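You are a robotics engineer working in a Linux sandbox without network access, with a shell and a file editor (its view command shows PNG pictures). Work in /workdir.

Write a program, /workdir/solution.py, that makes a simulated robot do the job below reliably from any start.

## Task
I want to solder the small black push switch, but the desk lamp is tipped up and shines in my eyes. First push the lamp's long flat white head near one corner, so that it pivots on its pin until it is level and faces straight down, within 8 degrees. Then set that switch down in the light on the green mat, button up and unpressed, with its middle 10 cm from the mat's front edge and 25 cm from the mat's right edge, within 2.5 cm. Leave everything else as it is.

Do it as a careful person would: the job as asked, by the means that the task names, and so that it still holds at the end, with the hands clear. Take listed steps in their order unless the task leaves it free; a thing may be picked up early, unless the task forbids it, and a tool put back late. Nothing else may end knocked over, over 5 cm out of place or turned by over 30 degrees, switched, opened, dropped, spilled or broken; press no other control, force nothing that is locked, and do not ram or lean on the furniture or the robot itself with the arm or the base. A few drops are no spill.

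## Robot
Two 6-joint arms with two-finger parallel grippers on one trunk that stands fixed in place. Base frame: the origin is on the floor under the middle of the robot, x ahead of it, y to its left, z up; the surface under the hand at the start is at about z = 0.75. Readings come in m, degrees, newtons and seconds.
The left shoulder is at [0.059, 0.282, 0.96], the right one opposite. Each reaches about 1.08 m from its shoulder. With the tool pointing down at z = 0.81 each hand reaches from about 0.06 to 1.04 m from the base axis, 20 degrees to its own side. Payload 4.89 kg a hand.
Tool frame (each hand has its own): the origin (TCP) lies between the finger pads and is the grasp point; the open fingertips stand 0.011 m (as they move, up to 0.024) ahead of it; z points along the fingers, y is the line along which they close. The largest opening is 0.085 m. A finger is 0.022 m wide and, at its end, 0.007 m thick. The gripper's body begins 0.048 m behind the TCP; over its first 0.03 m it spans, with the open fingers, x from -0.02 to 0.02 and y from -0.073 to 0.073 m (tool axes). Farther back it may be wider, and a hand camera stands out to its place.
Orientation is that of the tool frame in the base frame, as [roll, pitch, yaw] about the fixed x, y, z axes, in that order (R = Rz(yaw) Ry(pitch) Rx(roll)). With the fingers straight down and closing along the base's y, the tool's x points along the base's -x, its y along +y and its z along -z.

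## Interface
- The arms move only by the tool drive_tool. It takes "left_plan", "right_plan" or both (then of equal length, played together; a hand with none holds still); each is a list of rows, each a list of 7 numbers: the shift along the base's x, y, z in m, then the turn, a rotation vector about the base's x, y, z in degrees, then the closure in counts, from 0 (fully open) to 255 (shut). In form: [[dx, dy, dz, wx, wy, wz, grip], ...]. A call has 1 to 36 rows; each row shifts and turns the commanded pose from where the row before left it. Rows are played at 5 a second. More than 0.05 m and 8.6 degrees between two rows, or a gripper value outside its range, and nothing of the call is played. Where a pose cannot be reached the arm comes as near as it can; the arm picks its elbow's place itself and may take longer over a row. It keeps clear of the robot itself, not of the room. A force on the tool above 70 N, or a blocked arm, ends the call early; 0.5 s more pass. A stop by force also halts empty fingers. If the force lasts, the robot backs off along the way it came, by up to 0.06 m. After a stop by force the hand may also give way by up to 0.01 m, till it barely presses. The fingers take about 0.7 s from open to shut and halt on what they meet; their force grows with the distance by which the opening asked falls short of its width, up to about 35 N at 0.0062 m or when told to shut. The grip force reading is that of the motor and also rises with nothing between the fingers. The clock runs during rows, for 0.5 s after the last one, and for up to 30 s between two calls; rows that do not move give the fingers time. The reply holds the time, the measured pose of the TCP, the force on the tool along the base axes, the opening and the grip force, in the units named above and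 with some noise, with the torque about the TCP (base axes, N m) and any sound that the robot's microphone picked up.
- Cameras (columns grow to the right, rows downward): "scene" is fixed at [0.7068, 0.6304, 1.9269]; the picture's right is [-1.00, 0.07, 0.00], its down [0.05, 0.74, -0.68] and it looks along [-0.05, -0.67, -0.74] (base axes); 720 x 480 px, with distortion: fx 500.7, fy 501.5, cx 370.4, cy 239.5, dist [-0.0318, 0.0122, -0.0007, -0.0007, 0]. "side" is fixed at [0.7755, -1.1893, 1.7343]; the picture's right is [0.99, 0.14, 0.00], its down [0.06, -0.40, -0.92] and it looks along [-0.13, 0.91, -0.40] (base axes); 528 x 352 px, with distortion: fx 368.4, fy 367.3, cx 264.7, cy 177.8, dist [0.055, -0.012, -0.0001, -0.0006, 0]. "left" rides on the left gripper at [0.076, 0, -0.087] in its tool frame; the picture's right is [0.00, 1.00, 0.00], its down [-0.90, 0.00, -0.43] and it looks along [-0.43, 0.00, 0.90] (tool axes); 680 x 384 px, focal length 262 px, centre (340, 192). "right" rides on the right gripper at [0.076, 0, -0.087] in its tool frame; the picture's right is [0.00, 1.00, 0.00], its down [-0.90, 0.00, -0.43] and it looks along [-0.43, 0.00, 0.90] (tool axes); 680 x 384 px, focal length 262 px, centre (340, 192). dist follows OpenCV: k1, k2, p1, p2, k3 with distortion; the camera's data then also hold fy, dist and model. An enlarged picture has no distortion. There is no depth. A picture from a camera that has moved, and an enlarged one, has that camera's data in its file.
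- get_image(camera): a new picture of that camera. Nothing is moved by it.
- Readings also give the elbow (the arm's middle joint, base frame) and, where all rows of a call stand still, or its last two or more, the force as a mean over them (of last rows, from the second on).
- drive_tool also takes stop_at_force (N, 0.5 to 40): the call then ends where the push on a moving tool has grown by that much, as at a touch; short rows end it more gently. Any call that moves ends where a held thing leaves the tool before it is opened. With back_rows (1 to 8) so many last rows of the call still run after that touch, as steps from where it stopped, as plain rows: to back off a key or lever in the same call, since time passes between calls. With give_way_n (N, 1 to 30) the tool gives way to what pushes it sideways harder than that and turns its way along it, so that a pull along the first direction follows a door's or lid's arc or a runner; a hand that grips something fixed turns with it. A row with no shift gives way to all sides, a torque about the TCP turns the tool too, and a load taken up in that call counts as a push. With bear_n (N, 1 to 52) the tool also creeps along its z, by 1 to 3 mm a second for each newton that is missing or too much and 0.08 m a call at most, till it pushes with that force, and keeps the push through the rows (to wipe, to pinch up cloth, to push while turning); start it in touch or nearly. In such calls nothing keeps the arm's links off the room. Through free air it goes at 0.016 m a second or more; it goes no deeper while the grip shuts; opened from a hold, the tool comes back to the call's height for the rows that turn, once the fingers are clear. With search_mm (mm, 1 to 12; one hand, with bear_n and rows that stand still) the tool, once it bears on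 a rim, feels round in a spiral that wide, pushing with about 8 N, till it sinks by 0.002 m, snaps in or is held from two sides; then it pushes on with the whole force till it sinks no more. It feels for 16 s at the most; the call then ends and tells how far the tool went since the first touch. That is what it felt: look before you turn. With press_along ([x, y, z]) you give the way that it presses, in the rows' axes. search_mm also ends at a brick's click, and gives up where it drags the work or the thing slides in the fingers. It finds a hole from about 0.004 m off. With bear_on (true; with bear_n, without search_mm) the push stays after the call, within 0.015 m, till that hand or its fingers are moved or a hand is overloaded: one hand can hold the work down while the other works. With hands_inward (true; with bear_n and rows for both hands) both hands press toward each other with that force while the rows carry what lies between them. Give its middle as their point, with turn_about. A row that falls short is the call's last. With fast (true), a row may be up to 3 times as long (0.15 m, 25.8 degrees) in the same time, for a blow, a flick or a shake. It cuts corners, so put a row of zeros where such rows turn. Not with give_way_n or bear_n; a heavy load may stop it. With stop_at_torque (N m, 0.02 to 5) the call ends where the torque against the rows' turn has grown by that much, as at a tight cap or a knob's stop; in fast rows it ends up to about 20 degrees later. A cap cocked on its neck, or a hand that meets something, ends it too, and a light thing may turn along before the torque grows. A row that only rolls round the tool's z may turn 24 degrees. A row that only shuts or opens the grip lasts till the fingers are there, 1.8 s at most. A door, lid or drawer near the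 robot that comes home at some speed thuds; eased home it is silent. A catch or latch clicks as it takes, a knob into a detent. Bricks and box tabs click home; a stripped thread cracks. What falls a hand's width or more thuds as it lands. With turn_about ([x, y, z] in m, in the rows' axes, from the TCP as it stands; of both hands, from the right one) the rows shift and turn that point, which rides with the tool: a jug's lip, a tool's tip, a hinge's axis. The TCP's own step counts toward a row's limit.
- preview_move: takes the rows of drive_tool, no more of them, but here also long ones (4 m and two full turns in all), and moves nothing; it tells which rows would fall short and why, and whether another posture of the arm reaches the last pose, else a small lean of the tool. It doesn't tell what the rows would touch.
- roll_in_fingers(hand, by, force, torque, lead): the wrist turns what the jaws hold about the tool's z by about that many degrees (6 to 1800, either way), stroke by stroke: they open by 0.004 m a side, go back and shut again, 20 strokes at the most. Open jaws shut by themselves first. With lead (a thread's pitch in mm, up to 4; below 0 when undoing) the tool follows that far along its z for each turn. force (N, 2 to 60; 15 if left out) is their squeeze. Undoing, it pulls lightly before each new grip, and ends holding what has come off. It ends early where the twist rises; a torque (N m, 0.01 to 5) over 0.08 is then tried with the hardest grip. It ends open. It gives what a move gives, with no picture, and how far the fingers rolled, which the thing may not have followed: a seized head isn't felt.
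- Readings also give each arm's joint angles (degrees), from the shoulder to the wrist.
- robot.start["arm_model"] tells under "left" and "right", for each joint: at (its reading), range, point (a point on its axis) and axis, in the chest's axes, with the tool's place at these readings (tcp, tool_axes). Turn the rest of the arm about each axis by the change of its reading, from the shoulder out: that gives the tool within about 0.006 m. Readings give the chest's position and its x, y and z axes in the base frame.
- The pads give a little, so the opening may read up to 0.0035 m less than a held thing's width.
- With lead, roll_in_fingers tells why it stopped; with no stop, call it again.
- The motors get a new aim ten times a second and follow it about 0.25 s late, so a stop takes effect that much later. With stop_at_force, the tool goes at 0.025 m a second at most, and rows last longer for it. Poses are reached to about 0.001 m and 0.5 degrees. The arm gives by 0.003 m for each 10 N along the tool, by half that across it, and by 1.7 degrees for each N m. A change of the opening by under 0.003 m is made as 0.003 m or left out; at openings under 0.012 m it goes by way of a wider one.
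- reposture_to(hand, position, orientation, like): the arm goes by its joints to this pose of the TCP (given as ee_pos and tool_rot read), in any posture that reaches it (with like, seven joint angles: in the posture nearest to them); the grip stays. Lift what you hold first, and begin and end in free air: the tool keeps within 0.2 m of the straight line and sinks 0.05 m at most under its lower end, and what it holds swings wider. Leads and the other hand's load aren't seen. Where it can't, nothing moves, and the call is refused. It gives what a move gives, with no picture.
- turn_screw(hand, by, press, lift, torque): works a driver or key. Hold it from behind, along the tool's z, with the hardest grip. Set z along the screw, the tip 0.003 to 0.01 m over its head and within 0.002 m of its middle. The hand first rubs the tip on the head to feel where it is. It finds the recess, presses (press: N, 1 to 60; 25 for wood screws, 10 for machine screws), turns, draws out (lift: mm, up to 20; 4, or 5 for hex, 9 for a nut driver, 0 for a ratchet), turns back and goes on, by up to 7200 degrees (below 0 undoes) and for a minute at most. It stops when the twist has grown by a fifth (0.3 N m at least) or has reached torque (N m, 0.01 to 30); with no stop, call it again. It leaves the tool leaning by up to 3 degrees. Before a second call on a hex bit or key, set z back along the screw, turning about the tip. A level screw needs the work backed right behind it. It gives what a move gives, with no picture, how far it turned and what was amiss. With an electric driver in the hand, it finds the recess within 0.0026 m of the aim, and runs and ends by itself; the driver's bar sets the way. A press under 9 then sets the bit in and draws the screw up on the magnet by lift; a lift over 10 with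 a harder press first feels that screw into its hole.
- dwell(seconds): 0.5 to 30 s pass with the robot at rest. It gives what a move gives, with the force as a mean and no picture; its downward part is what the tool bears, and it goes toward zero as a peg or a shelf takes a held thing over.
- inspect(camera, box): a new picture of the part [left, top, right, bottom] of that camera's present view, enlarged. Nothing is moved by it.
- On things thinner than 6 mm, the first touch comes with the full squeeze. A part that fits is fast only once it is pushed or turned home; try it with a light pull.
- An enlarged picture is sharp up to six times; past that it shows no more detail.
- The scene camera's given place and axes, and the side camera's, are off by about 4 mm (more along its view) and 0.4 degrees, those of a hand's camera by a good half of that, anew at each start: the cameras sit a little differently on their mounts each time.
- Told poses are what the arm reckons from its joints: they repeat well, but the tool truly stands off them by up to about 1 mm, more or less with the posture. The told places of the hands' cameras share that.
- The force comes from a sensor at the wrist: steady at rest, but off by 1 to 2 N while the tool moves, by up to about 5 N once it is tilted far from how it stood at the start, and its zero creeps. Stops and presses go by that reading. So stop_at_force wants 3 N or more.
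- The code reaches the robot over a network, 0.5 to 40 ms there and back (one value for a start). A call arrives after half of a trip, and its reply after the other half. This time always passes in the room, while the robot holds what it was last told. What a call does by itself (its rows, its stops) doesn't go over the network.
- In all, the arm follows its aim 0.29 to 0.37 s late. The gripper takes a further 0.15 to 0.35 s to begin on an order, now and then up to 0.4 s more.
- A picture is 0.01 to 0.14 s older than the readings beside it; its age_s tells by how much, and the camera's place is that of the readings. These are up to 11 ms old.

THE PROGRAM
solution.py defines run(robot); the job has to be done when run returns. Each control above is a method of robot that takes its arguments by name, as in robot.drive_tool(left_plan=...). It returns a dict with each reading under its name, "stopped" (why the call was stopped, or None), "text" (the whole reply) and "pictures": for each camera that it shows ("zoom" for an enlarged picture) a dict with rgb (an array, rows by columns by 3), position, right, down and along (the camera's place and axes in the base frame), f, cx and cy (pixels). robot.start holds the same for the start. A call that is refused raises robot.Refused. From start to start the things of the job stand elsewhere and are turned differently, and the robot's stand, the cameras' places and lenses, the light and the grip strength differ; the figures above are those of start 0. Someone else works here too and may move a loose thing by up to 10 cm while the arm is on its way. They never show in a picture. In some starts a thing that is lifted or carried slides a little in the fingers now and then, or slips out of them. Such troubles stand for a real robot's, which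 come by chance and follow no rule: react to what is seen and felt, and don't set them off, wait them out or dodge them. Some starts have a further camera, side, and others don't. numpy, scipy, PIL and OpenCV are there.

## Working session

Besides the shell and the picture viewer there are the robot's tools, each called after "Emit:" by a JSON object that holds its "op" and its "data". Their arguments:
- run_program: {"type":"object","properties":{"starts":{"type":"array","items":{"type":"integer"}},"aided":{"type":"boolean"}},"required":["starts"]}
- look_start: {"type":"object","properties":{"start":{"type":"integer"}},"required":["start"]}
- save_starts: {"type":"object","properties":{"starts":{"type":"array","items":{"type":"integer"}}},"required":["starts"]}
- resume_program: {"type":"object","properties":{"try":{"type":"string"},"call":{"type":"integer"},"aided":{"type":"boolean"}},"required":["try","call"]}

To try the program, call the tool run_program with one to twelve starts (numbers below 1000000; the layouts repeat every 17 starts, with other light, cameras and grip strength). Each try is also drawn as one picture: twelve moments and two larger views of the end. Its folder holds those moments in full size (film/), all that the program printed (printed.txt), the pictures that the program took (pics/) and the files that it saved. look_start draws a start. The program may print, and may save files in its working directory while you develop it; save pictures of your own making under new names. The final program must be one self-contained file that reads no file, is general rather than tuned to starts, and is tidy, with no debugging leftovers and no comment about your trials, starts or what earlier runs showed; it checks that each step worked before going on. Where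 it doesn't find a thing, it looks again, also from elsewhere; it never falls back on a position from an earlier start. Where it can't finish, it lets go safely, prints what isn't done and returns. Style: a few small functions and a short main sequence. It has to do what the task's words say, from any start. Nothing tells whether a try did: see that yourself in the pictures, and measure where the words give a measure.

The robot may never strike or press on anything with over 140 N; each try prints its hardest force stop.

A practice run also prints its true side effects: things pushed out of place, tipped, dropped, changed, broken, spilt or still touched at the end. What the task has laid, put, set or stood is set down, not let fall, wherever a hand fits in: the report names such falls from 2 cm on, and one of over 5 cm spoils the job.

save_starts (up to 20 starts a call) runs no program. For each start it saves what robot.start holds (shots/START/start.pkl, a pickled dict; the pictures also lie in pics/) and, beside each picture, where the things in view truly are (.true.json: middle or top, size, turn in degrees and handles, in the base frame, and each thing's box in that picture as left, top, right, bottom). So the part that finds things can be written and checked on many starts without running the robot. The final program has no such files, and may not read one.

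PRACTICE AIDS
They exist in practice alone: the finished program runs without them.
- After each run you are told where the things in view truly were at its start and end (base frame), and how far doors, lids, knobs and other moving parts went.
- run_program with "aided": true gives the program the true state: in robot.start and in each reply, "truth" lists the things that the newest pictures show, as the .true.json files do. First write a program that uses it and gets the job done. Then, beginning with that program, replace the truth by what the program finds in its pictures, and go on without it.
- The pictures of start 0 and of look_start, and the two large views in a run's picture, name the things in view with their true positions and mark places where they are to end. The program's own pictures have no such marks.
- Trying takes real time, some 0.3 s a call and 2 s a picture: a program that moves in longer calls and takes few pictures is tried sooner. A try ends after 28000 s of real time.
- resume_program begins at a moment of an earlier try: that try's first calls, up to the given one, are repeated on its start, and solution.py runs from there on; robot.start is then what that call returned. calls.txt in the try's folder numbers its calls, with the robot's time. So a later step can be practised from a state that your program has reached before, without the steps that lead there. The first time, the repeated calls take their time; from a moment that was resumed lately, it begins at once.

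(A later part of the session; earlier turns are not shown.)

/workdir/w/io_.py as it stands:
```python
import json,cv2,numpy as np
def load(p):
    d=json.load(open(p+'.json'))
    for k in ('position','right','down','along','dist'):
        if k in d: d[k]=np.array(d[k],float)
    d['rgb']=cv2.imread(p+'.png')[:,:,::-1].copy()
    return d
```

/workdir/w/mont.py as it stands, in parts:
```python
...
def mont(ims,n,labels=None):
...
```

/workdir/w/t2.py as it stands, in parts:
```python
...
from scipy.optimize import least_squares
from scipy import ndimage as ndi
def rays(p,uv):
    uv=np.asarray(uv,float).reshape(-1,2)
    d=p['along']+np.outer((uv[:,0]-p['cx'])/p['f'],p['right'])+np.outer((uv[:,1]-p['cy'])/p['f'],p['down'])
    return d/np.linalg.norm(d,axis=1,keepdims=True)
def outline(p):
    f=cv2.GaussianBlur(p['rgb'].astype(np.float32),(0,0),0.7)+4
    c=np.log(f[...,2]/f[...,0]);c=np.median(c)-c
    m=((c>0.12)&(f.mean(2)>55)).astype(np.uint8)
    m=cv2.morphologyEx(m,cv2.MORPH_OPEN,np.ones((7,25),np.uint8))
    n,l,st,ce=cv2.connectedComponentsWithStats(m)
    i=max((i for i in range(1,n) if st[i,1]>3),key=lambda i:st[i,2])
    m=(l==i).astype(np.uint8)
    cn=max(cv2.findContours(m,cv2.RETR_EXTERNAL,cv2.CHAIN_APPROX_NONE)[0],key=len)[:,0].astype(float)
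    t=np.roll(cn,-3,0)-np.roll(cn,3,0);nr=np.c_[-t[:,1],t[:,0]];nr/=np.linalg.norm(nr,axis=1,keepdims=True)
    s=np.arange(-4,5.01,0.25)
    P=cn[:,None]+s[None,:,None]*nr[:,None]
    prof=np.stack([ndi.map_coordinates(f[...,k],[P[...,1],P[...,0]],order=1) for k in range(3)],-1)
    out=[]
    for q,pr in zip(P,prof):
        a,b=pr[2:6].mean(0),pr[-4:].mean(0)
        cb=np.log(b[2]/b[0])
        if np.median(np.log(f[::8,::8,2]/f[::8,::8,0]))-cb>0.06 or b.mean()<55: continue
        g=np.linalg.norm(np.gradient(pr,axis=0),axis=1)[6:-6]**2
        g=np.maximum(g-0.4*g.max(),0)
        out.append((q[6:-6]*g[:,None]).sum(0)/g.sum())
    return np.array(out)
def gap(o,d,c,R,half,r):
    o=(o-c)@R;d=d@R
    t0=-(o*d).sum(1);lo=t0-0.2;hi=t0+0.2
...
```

View /workdir/w/m.png

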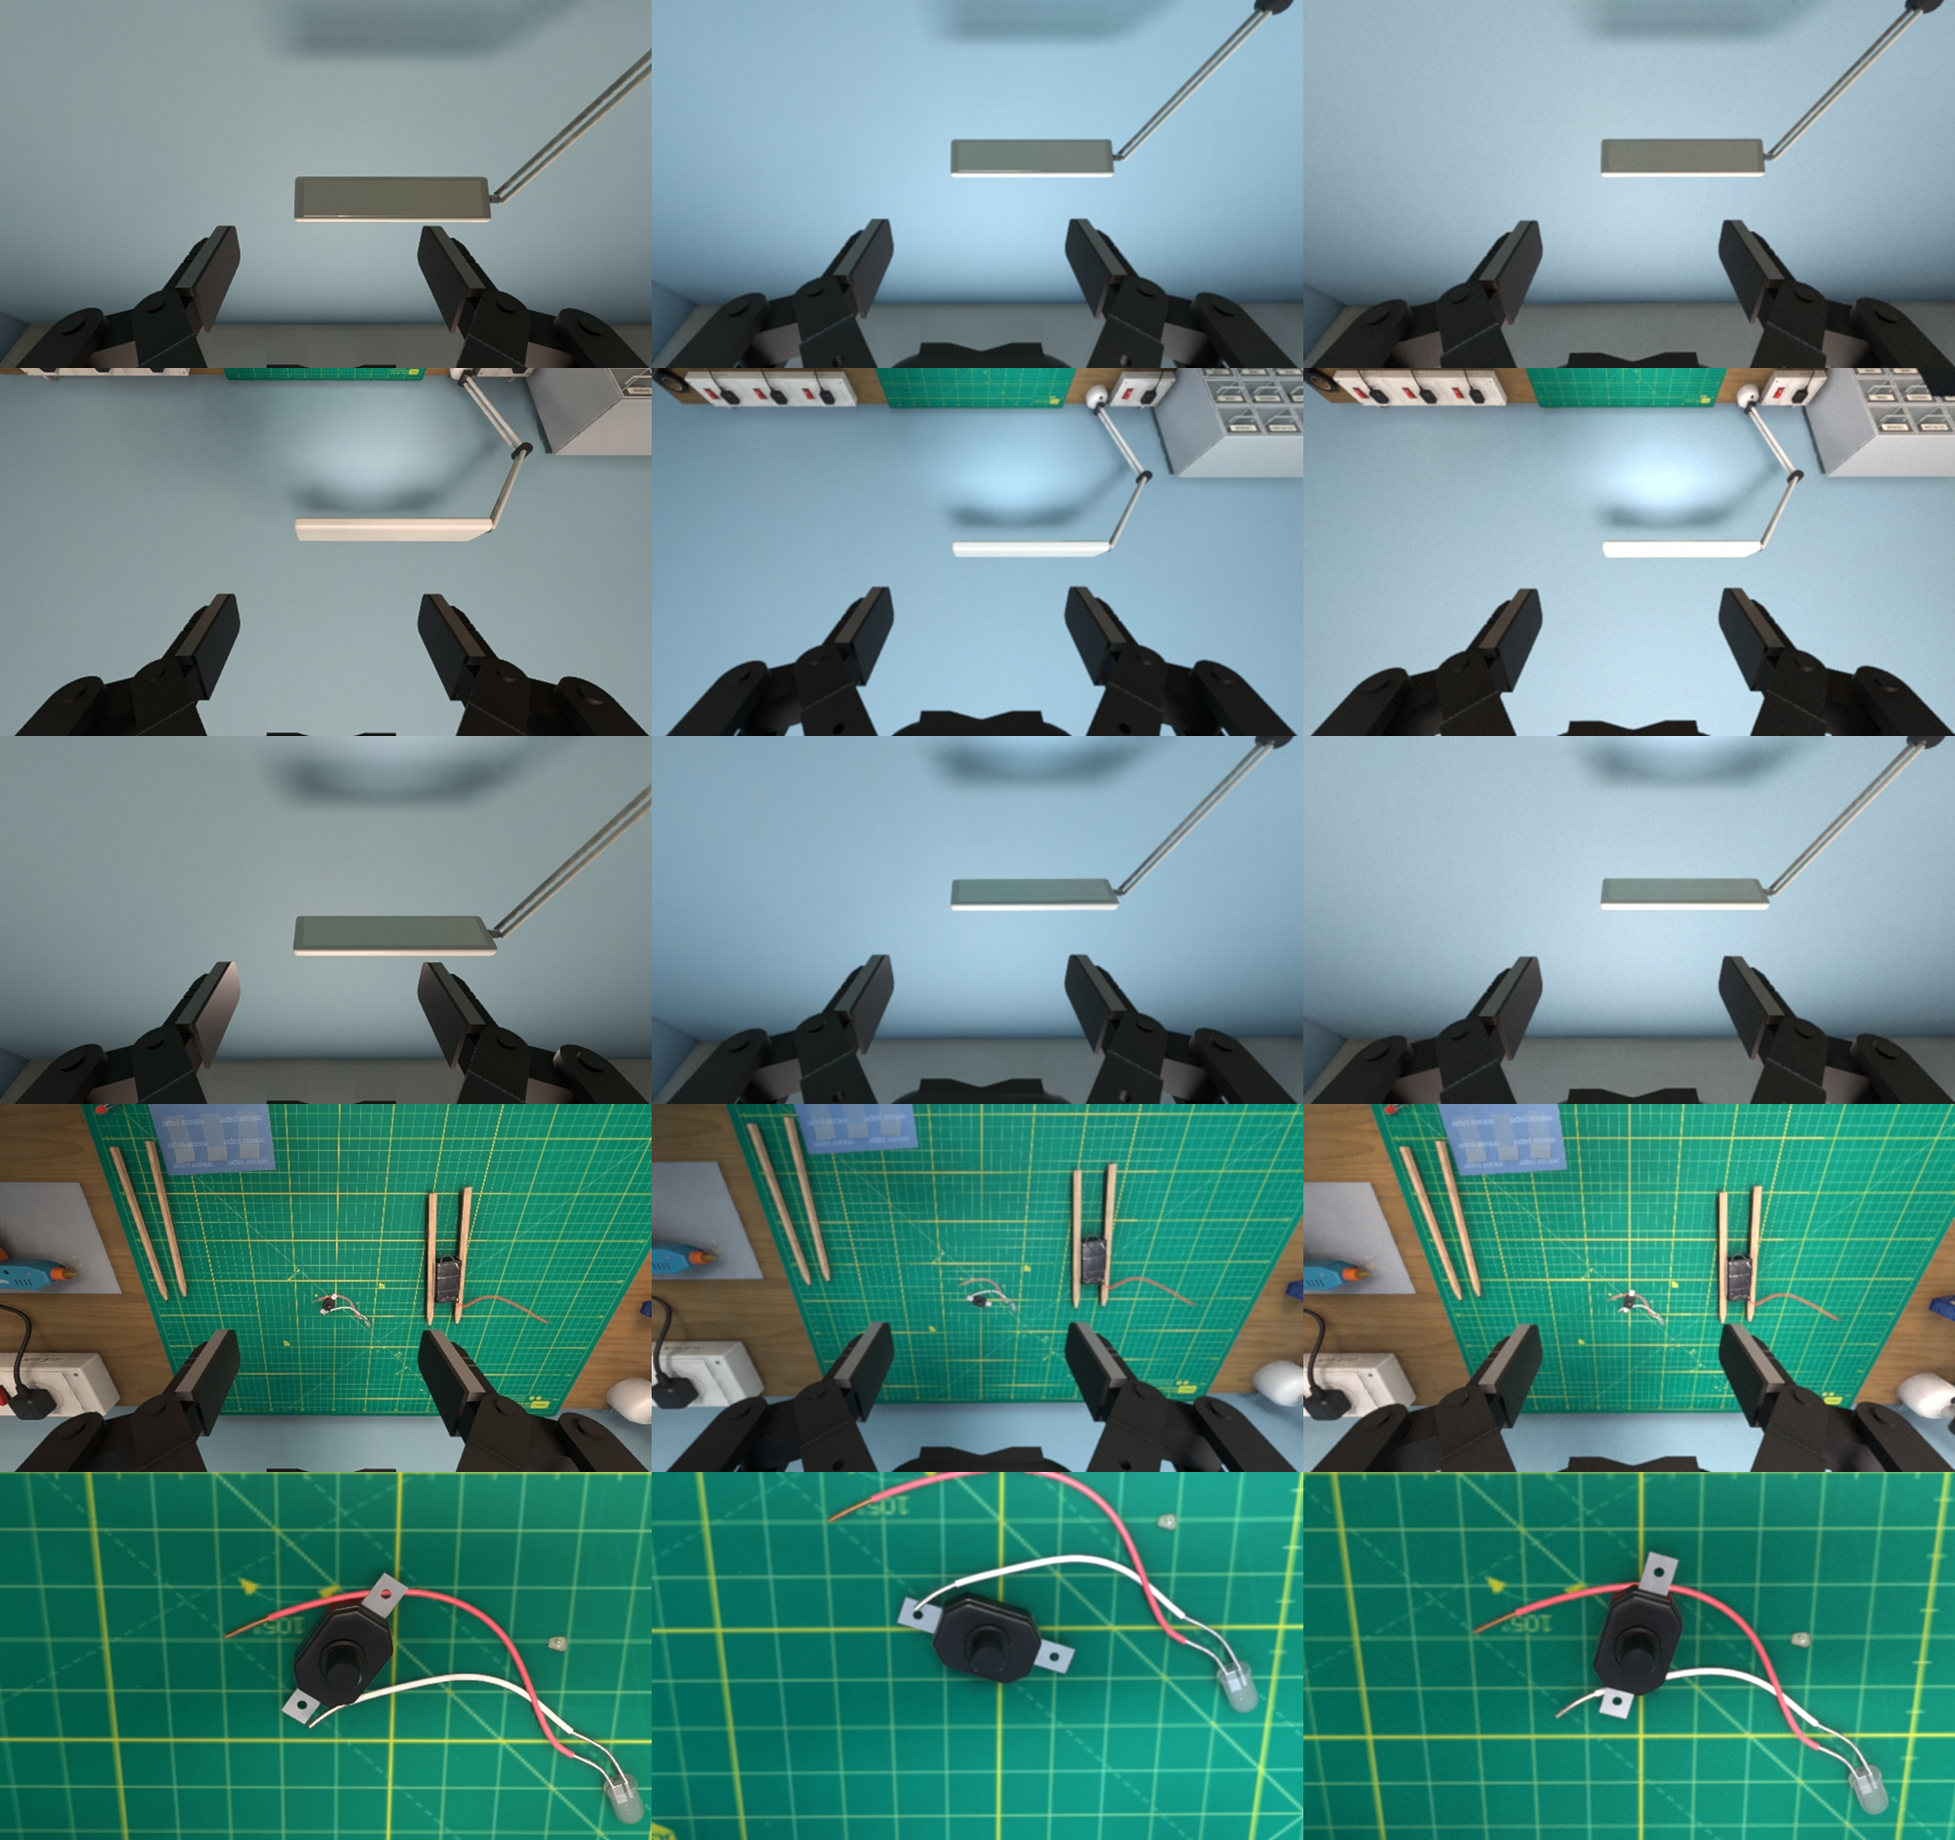

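```bash
cd /workdir && cat > w/vis1.py <<'E'
import numpy as np, cv2
from scipy.optimize import least_squares
from scipy.spatial.transform import Rotation
UP=np.array([0,0,1.])
HEAD_LENGTH,HEAD_WIDTH,HEAD_THICK,HEAD_ROUND=0.30,0.070,0.020,0.007
def unit(v): return v/np.linalg.norm(v,axis=-1,keepdims=True)
def rays(pic,px):
    u,v=(np.reshape(px,(-1,2))+0.5-[pic['cx'],pic['cy']]).T/pic['f']
    return unit(pic['along']+np.outer(u,pic['right'])+np.outer(v,pic['down']))
def head_outline(pic):
    rgb=cv2.GaussianBlur(pic['rgb'].astype(np.float32),(0,0),0.7)+4
    blue=np.log(rgb[...,2]/rgb[...,0])
    grey=(blue<np.median(blue)-0.11)&(rgb.mean(2)>0.3*np.median(rgb))
    grey=cv2.morphologyEx(grey.astype(np.uint8),cv2.MORPH_OPEN,np.ones((7,31),np.uint8))
    n,labels,stats,_=cv2.connectedComponentsWithStats(grey)
    H,W=grey.shape
    ok=[i for i,(x,y,w,h,a) in enumerate(stats) if i and w>80 and w>2.5*h and a>0.6*w*h and min(x,y,W-x-w,H-y-h)>5]
    if not ok: return None
    i=max(ok,key=lambda i:stats[i,2]);x,y,w,h,_=stats[i]
    blob=labels==i
    cols=np.arange(x+w//6,x+w-w//4)
    change=np.linalg.norm(np.gradient(rgb,axis=0),axis=2)
    planes=[]
    for rows,side in ((blob[:,cols].argmax(0),-1),(H-1-blob[::-1,cols].argmax(0),1)):
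        near=rows[:,None]+side*np.arange(-2,4)
        g=change[near,cols[:,None]]**2
        g=np.maximum(g-0.3*g.max(1,keepdims=True),0)
        edge=(near*g).sum(1)/g.sum(1)
        vx,vy,u,v=cv2.fitLine(np.float32(np.c_[cols,edge]),cv2.DIST_HUBER,0,.01,.01).ravel()
        a,b=rays(pic,[[u-50*vx,v-50*vy],[u+50*vx,v+50*vy]])
        m=unit(np.cross(a,b));planes.append(m*np.sign(m@pic['down'])*side)
    ends=rays(pic,[[c,np.flatnonzero(blob[:,c]).mean()] for c in (x,x+w-1)])
    return planes,ends
def fit(pics,free=False,tilt=None):
    outs=[head_outline(p) for p in pics]
    M=np.array([m for o in outs for m in o[0]]);O=np.repeat([p['position'] for p in pics],2,0)
    ax=np.linalg.svd(M[:,:2])[2][-1];ax=np.r_[ax*np.sign(ax[1]),0];back=np.cross(ax,UP)
    def res(q,dims=(HEAD_WIDTH,HEAD_THICK,HEAD_ROUND)):
        w,t,r=dims
        c=q[0]*back+q[1]*UP+(O[0]@ax)*ax
        R=Rotation.from_rotvec(ax*q[2],degrees=True)
        return 1000*(((c-O)*M).sum(1)+np.abs(M@R.apply(back))*(w/2-r)+np.abs(M@R.apply(UP))*(t/2-r)+r)
    best=min((least_squares(res,[0.8,1.3,t0],x_scale=[.001,.001,1]) for t0 in (-30,0,30)),key=lambda r:r.cost)
    q=best.x
    e=[]
    for p,o in zip(pics,outs):
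        d=o[1];o0=p['position']
        e.append(o0@ax+(d@ax)*np.hypot(q[0]-o0@back,q[1]-o0[2])/np.hypot(d@back,d[:,2]))
    return q,best.fun,ax,np.array(e),res
E
cat > w/t3.py <<'E'
import sys,glob;sys.path.insert(0,'w')
from io_ import *;from vis1 import *
np.set_printoptions(precision=4,suppress=True,linewidth=200)
S=[]
for r,a1,x in (('005_start1',5.2,.81),('005_start3',7.1,.91),('005_start7',6.0,.91)):
    for ks,a in ((['003','006'],38),(['022','025'],a1)):
        pics=[load(f'runs/{r}/pics/{k}_right') for k in ks]
        q,f,ax,e,res=fit(pics);print(r,a,q,f,ax,e.ravel());S.append((q,a,res))
def tot(p):
    return np.concatenate([res([*p[3+2*i:5+2*i],a],p[:3]) for i,(q,a,res) in enumerate(S)])
r=least_squares(tot,np.r_[.07,.02,.007,np.ravel([q[:2] for q,_,_ in S])],x_scale=.001);print(r.x,r.fun)
E
python3 w/t3.py
```

```text
005_start1 38 [ 0.8102  1.336  38.0911] [ 0.5976  0.5617 -0.0465  0.0612] [0.0043 1.     0.    ] [-0.0871  0.2175 -0.0919  0.2347]Traceback (most recent call last):
  File "/workdir/w/t3.py", line 8, in <module>
    q,f,ax,e,res=fit(pics);print(r,a,q,f,ax,e.ravel());S.append((q,a,res))
                 ~~~^^^^^^
  File "/workdir/w/vis1.py", line 36, in fit
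    M=np.array([m for o in outs for m in o[0]]);O=np.repeat([p['position'] for p in pics],2,0)
                                         ~^^^
TypeError: 'NoneType' object is not subscriptable
```

```bash
cd /workdir && cat > w/t1.py <<'E'
import sys;sys.path.insert(0,'w')
from io_ import *;from mont import *
ims=[]
for r in ('005_start1','005_start3','005_start7'):
  for k in ['022','025']:
    p=load(f'runs/{r}/pics/{k}_right')
    f=cv2.GaussianBlur(p['rgb'].astype(np.float32),(0,0),0.7)+4
    c=np.log(f[...,2]/f[...,0]);c=np.median(c)-c
    ims.append(cv2.applyColorMap(np.clip(c*600+80,0,255).astype(np.uint8),cv2.COLORMAP_JET)[:300,200:])
cv2.imwrite('w/m.png',mont(ims,2))
E
python3 w/t1.py
```

```text
(no output)
```

View /workdir/w/m.png

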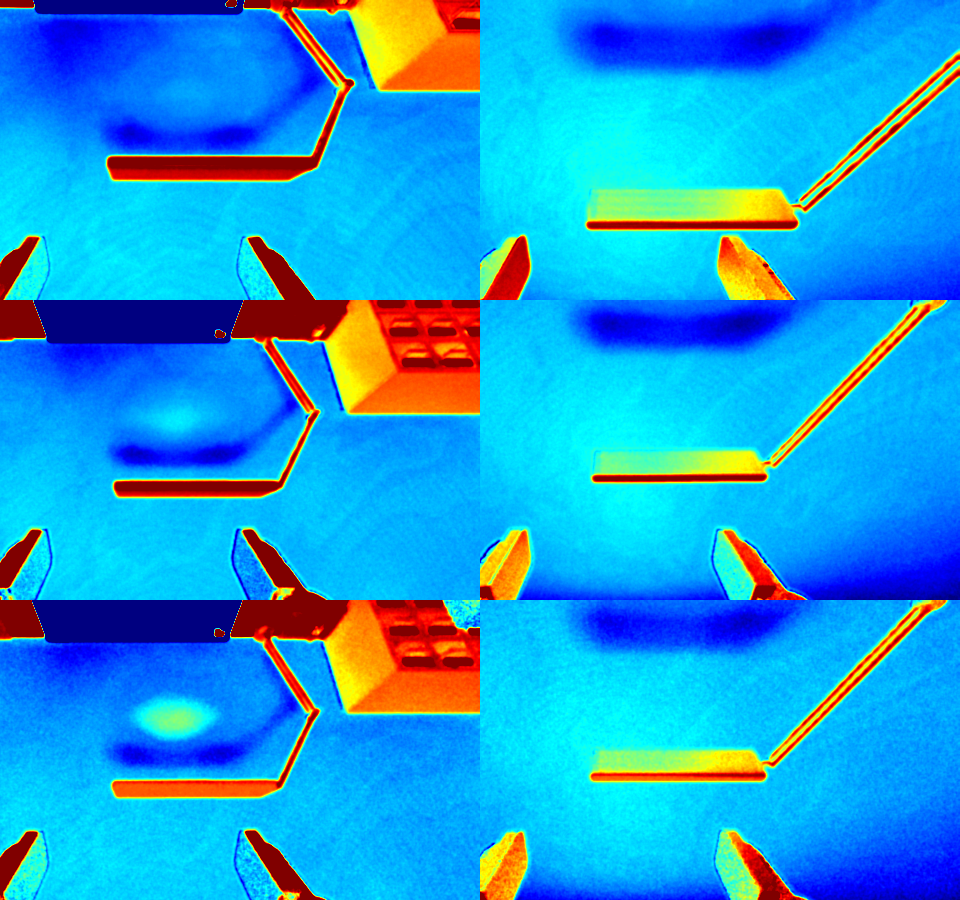

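```bash
cd /workdir && python3 - <<'E'
s=open('w/vis1.py').read()
a=s.index('def head_outline');b=s.index('def fit(')
s=s[:a]+'''from scipy import ndimage
def head_outline(pic,dbg=None):
    log=np.log(cv2.GaussianBlur(pic['rgb'].astype(np.float32),(0,0),1.0)+20)
    down,across=(np.linalg.norm(g,axis=2) for g in np.gradient(log,axis=(0,1)))
    sharp=np.hypot(down,across)>0.035
    solid=ndimage.binary_fill_holes(ndimage.binary_closing(sharp,np.ones((3,9))))
    solid=cv2.morphologyEx(solid.astype(np.uint8),cv2.MORPH_OPEN,np.ones((9,45),np.uint8))
    n,labels,stats,_=cv2.connectedComponentsWithStats(solid)
    if dbg is not None: dbg.append(np.dstack([sharp*120,solid*120,np.clip(np.hypot(down,across)*3000,0,255)]).astype(np.uint8))
    H,W=solid.shape
    ok=[i for i,(x,y,w,h,a) in enumerate(stats) if i and w>100 and w>2.5*h and a>0.6*w*h and min(x,y,W-x-w,H-y-h)>8]
    if not ok: return None
    i=max(ok,key=lambda i:stats[i,2]);x,y,w,h,_=stats[i]
    blob=labels==i
    cols=np.arange(x+w//5,x+w-w//4)
    down=cv2.blur(down,(7,1))
    planes=[]
    for rows,side in ((blob[:,cols].argmax(0),-1),(H-1-blob[::-1,cols].argmax(0),1)):
        edge=[]
        for c,r in zip(cols,rows):
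            g=down[r-side*np.arange(-1,8),c]
            k=next((k for k in range(1,8) if g[k]>0.035 and g[k]>g[k+1]),None)
            if k: edge.append([c,r-side*(k-1+0.5*(g[k+1]-g[k-1])/(2*g[k]-g[k-1]-g[k+1]+1e-6))])
        vx,vy,u,v=cv2.fitLine(np.float32(edge),cv2.DIST_L1,0,.01,.01).ravel()
        a,b=rays(pic,[[u-50*vx,v-50*vy],[u+50*vx,v+50*vy]])
        m=unit(np.cross(a,b));planes.append(m*np.sign(m@pic['down'])*side)
    ends=rays(pic,[[c,np.flatnonzero(blob[:,c]).mean()] for c in (x,x+w-1)])
    return planes,ends
'''+s[b:]
open('w/vis1.py','w').write(s)
E
python3 w/t3.py
cat > w/t1.py <<'E'
import sys;sys.path.insert(0,'w')
from io_ import *;from mont import *;from vis1 import *
ims=[]
for r in ('005_start1','005_start3','005_start7'):
  for k in ['006','022','025']:
    head_outline(load(f'runs/{r}/pics/{k}_right'),ims)
cv2.imwrite('w/m.png',mont([i[:300,200:] for i in ims],3))
E
python3 w/t1.py
```

```text
005_start1 38 [ 0.8088  1.3367 37.663 ] [-0.141  -0.1324  0.0118 -0.014 ] [-0.0032  1.      0.    ] [-0.0978  0.2553 -0.0995  0.2308]
005_start1 5.2 [0.809  1.3379 6.8709] [0.1635 0.2286 0.3766 0.3394] [-0.002  1.     0.   ] [-0.097   0.2376 -0.0985  0.251 ]
005_start3 38 [ 0.9095  1.3334 37.3472] [ 0.0675  0.0623 -0.0167 -0.0058] [-0.0017  1.      0.    ] [-0.0995  0.2452 -0.0998  0.2293]
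005_start3 7.1 [0.91   1.3345 9.2606] [0.2862 0.3756 0.5577 0.4934] [-0.0002  1.      0.    ] [-0.0984  0.2342 -0.098   0.2406]
005_start7 38 [ 0.9105  1.3331 39.4043] [ 0.1367  0.1258 -0.0296 -0.0072] [0.0013 1.     0.    ] [0.0022 0.349  0.0016 0.3302]
005_start7 6.0 [0.9101 1.3339 8.0761] [0.0575 0.075  0.108  0.0951] [0.0048 1.     0.    ] [0.0038 0.3372 0.0039 0.3466]
[0.0693 0.0174 0.0036 0.8085 1.3367 0.8091 1.3379 0.9093 1.3334 0.9101 1.3345 0.9103 1.3331 0.9103 1.3339] [-0.328  -0.2709 -0.4225 -0.4917  0.5111  0.5649  0.2599  0.1977  0.2062  0.2002 -0.1703 -0.1415  0.6571  0.6988  0.1408  0.0848  0.0915  0.1762 -1.0634 -1.0925  0.4296  0.399  -0.316  -0.3211]
```

View /workdir/w/m.png

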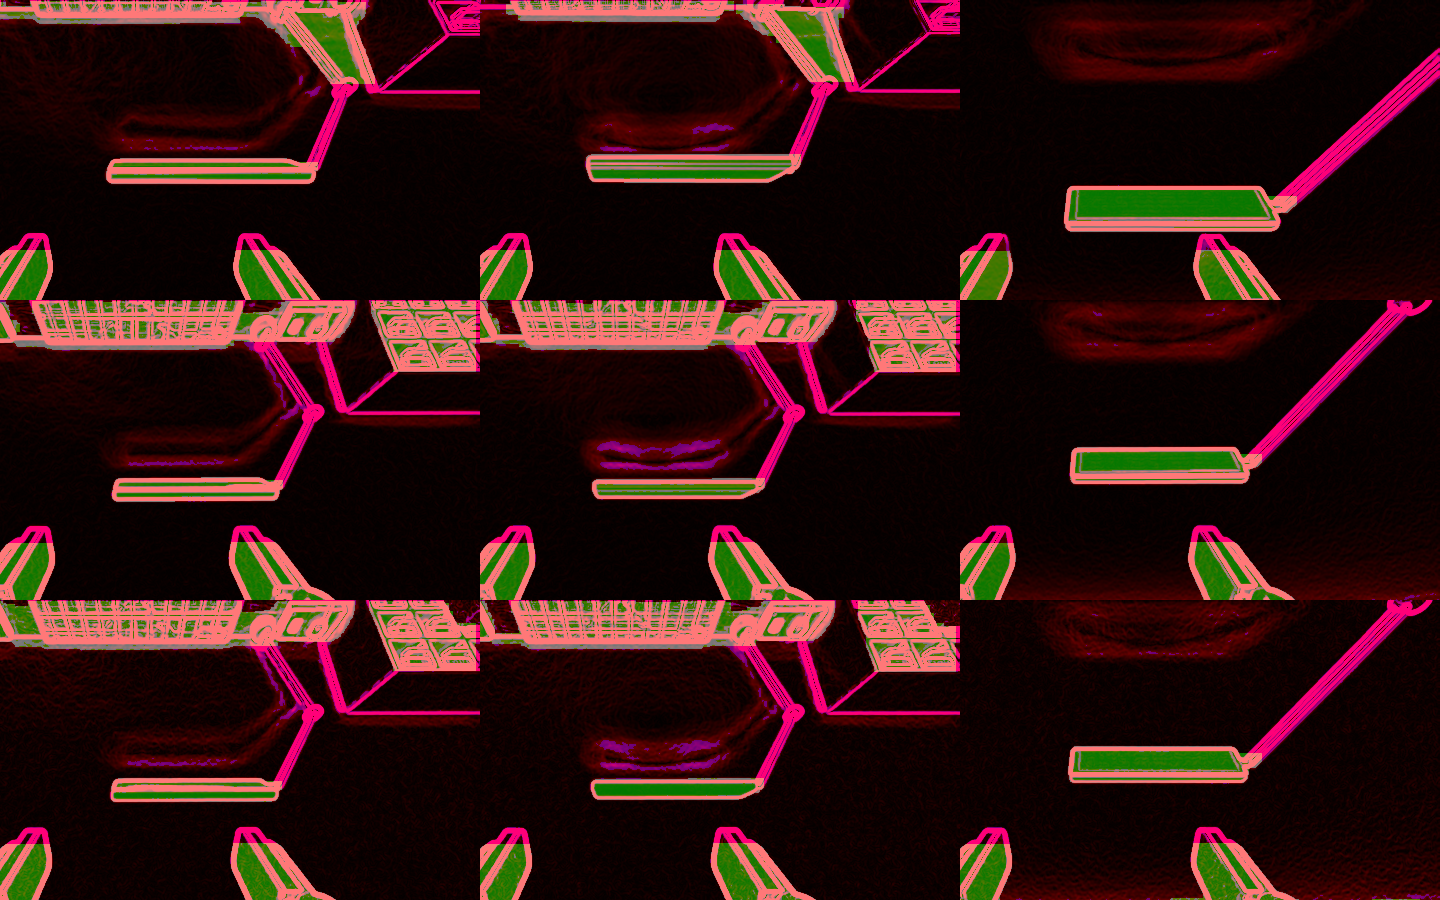

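```bash
cd /workdir && python3 - <<'E'
s=open('w/vis1.py').read()
s=s.replace("log=np.log(cv2.GaussianBlur(pic['rgb'].astype(np.float32),(0,0),1.0)+20)","rgb=cv2.GaussianBlur(pic['rgb'].astype(np.float32),(0,0),0.8)")
s=s.replace("down,across=(np.linalg.norm(g,axis=2) for g in np.gradient(log,axis=(0,1)))","down,across=(np.linalg.norm(g,axis=2)/np.median(rgb) for g in np.gradient(rgb,axis=(0,1)))")
s=s.replace('0.035','0.055')
open('w/vis1.py','w').write(s)
E
python3 w/t3.py; python3 w/t1.py
cat >> w/t3.py <<'E'
from scipy import ndimage
for r in ('005_start1','005_start3','005_start7'):
  for k in ('003','006','022','025'):
    p=load(f'runs/{r}/pics/{k}_right');d=[];head_outline(p,d)
    rgb=cv2.GaussianBlur(p['rgb'].astype(np.float32),(0,0),0.8)
    g=np.linalg.norm(np.gradient(rgb,axis=0),axis=2)/np.median(rgb)
    print(r,k,np.round(g[110:240,400:420].mean(1)*100).astype(int)[np.flatnonzero(g[110:240,400:420].mean(1)>0.03)[0]:][:60].tolist())
E
python3 w/t3.py | tail -12 | tr -d ' '
```

```text
005_start1 38 [ 0.8089  1.3365 37.7467] [-0.2276 -0.2137  0.019  -0.023 ] [-0.0018  1.      0.    ] [-0.0965  0.2535 -0.0968  0.2307]
005_start1 5.2 [0.8092 1.3378 7.2078] [0.1753 0.2461 0.4093 0.3692] [-0.0023  1.      0.    ] [-0.0974  0.2374 -0.0988  0.2492]
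005_start3 38 [ 0.9095  1.333  37.3364] [ 0.0868  0.0801 -0.0216 -0.0075] [-0.002  1.     0.   ] [-0.0979  0.2446 -0.0982  0.229 ]
005_start3 7.1 [0.9103 1.3344 9.6894] [0.3315 0.436  0.6539 0.5791] [-0.0001  1.      0.    ] [-0.0964  0.2344 -0.098   0.2407]
005_start7 38 [ 0.7017  1.1714 -5.8072] [ 9.6093  8.3692 15.2631 16.63  ] [0.003 1.    0.   ] [ 0.034   0.1841 -0.0808  0.1896]
005_start7 6.0 [0.9102 1.3338 8.4225] [0.058  0.0759 0.1101 0.097 ] [0.0051 1.     0.    ] [0.0041 0.3376 0.006  0.3436]
[ 0.0547  0.0166 -0.0065  0.8071  1.3365  0.8087  1.3379  0.908   1.333   0.91    1.3344  0.7008  1.1741  0.9099  1.3339] [-6.9418 -6.4847  0.1541 -1.1329  0.8161  0.5435 -1.7787 -1.7475 -4.8836 -4.4278  0.2672 -0.5613  0.9678  0.8285 -1.187  -1.1558 14.7162 14.6964 -1.4219  0.7739  0.657   0.4466 -1.6145 -1.5297]
005_start1003[8,28,37,22,6,2,5,3,1,0,0,0,0,0,0,0,0,0,0,0,0,0,0,0,0,0,0,0,0,0,0,0,0,0,0,0,0,0,0,0,0,3,4,1,8,32,47,37,7,21,18,6,1,0,0,0,0,0]
005_start1006[3,3,4,4,5,4,3,2,1,1,1,1,1,1,5,18,23,14,4,1,1,2,1,10,32,43,34,22,15,9,4,1,0,2,4,10,22,32,24,8,2,1,0,0,0,0,0,0,0,0,0,0,0,0,0,0,0,0,0,0]
005_start1022[3,3,4,4,4,3,3,3,3,3,2,2,2,2,2,2,2,2,2,1,1,1,2,3,3,3,3,2,2,4,9,22,30,21,8,2,1,5,10,10,4,4,9,11,8,3,1,0,0,0,0,0,1,5,14,21,15,5,1,1]
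005_start1025[15,30,25,7,1,1,0,1,0,0,1,1,0,0,1,1,1,0,0,1,1,0,0,0,0,1,0,0,1,0,2,5,6,4,2,13,32,45,43,26,8,7,22,27,16,4,1,0,0,0,0,0,0,0]
005_start3003[9,22,31,23,8,2,2,1,0,0,0,0,0,0,0,0,0,0,0,0,0,0,0,0,0,0,0,0,0,0,0,0,1,2,2,11,29,41,37,18,6,17,16,8,2,1,0,0,0,0,0,0,0,0,0,0,0,0,0,0]
005_start3006[3,4,4,4,4,5,4,3,2,2,2,1,1,0,0,0,0,0,1,5,14,24,22,11,3,1,1,1,5,19,37,42,31,18,7,2,0,1,6,16,26,23,12,3,1,0,0,0,0,0,0,0,0,0,0,0,0,0,0,0]
005_start3022[4,4,4,4,4,5,5,5,5,5,4,4,3,3,2,2,2,1,1,1,1,2,4,5,6,6,6,5,4,4,3,3,2,2,1,1,1,2,4,6,12,22,22,12,4,4,6,5,1,5,7,6,2,1,2,8,18,20,11,3]
005_start3025[10,22,25,14,4,1,1,1,1,0,1,1,1,0,0,1,1,0,0,1,1,0,2,5,7,6,7,27,43,44,30,13,2,13,21,19,9,3,1,0,0,0,0,0,0,0,0,0,0,0,0,0,0,0,0,0,0,0,0,0]
005_start7003[4,17,29,28,13,2,3,1,1,0,1,0,0,1,1,0,1,1,1,0,1,1,1,0,0,1,1,0,0,0,0,0,1,0,1,3,18,38,43,29,9,11,19,13,4,1,1,1,0,0,1,1,0,0,0,0,0,0,0,1]
005_start7006[3,3,3,3,4,4,4,4,3,2,1,1,1,1,1,0,0,0,1,1,9,22,25,15,4,1,1,4,13,23,26,25,19,8,2,1,0,0,0,2,8,16,14,5,1,1,1,1,0,1,1,0,0,1,1,1,1,0,0,0]
005_start7022[3,4,4,4,5,5,5,4,4,4,4,4,3,3,3,2,2,2,2,1,1,1,2,3,4,5,5,5,5,4,4,3,3,2,2,1,1,1,2,5,6,14,23,16,5,2,1,0,0,0,0,0,0,0,0,0,4,13,19,13]
005_start7025[5,14,22,20,9,2,1,1,1,1,1,1,1,1,0,1,1,1,1,1,1,1,1,3,6,4,6,23,39,38,22,6,1,3,11,16,11,3,1,1,0,0,0,0,0,1,0,0,0,0,1,0,1,1,0,0,0,0,1,1]
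```

```bash
cd /workdir && cat > w/t4.py <<'E'
import sys;sys.path.insert(0,'w')
from io_ import *;from mont import *
def project(p,P):
    d=np.asarray(P)-p['position'];z=d@p['along']
    return np.stack([p['cx']+p['f']*(d@p['right'])/z,p['cy']+p['f']*(d@p['down'])/z],-1)-0.5
def parts():
    a,b,c=.009,.00625,.0032
    oc=[(sx*x,sy*y) for sx in(1,-1) for sy in(1,-1) for x,y in((a,b-c),(a-c,b))]
    body=[(x,y,z) for x,y in oc for z in(0,.0062)]
    t=np.linspace(0,2*np.pi,16,endpoint=False)
    btn=[(.0025*np.cos(k),.0025*np.sin(k),z) for k in t for z in(.006,.012)]
    tabs=[[(s*x,y,.002) for x in(.009,.0155) for y in(-.00225,.00225)] for s in(1,-1)]
    return [np.array(q) for q in (body,btn,*tabs)]
ims=[]
for f,c,yaw in (('003_start0/pics/007_zoom',(.78,-.064),-97),('003_start0/pics/009_zoom',(.78,-.064),-97),('004_start0/pics/044_zoom',(.78,-.064),-97),('004_start0/pics/048_zoom',(.78,-.064),-97),('005_start1/pics/032_zoom',(.782,-.119),146),('005_start3/pics/032_zoom',(.901,-.113),-109)):
    p=load('runs/'+f);a=np.radians(yaw);R=np.array([[np.cos(a),-np.sin(a),0],[np.sin(a),np.cos(a),0],[0,0,1]])
    im=cv2.resize(p['rgb'][:,:,::-1],None,fx=2,fy=2);im=(255*(im/255.)**0.6).astype(np.uint8)
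    for q in parts():
        h=cv2.convexHull(np.int32(project(p,q@R.T+[*c,.753])*2))
        cv2.polylines(im,[h],True,(255,0,255),1)
    u,v=np.int32(project(p,[*c,.757])*2);im=cv2.copyMakeBorder(im,250,250,250,250,0)
    ims.append(im[v+50:v+450,u:u+500])
cv2.imwrite('w/m.png',mont(ims,3))
E
python3 w/t4.py
```

```text
(no output)
```

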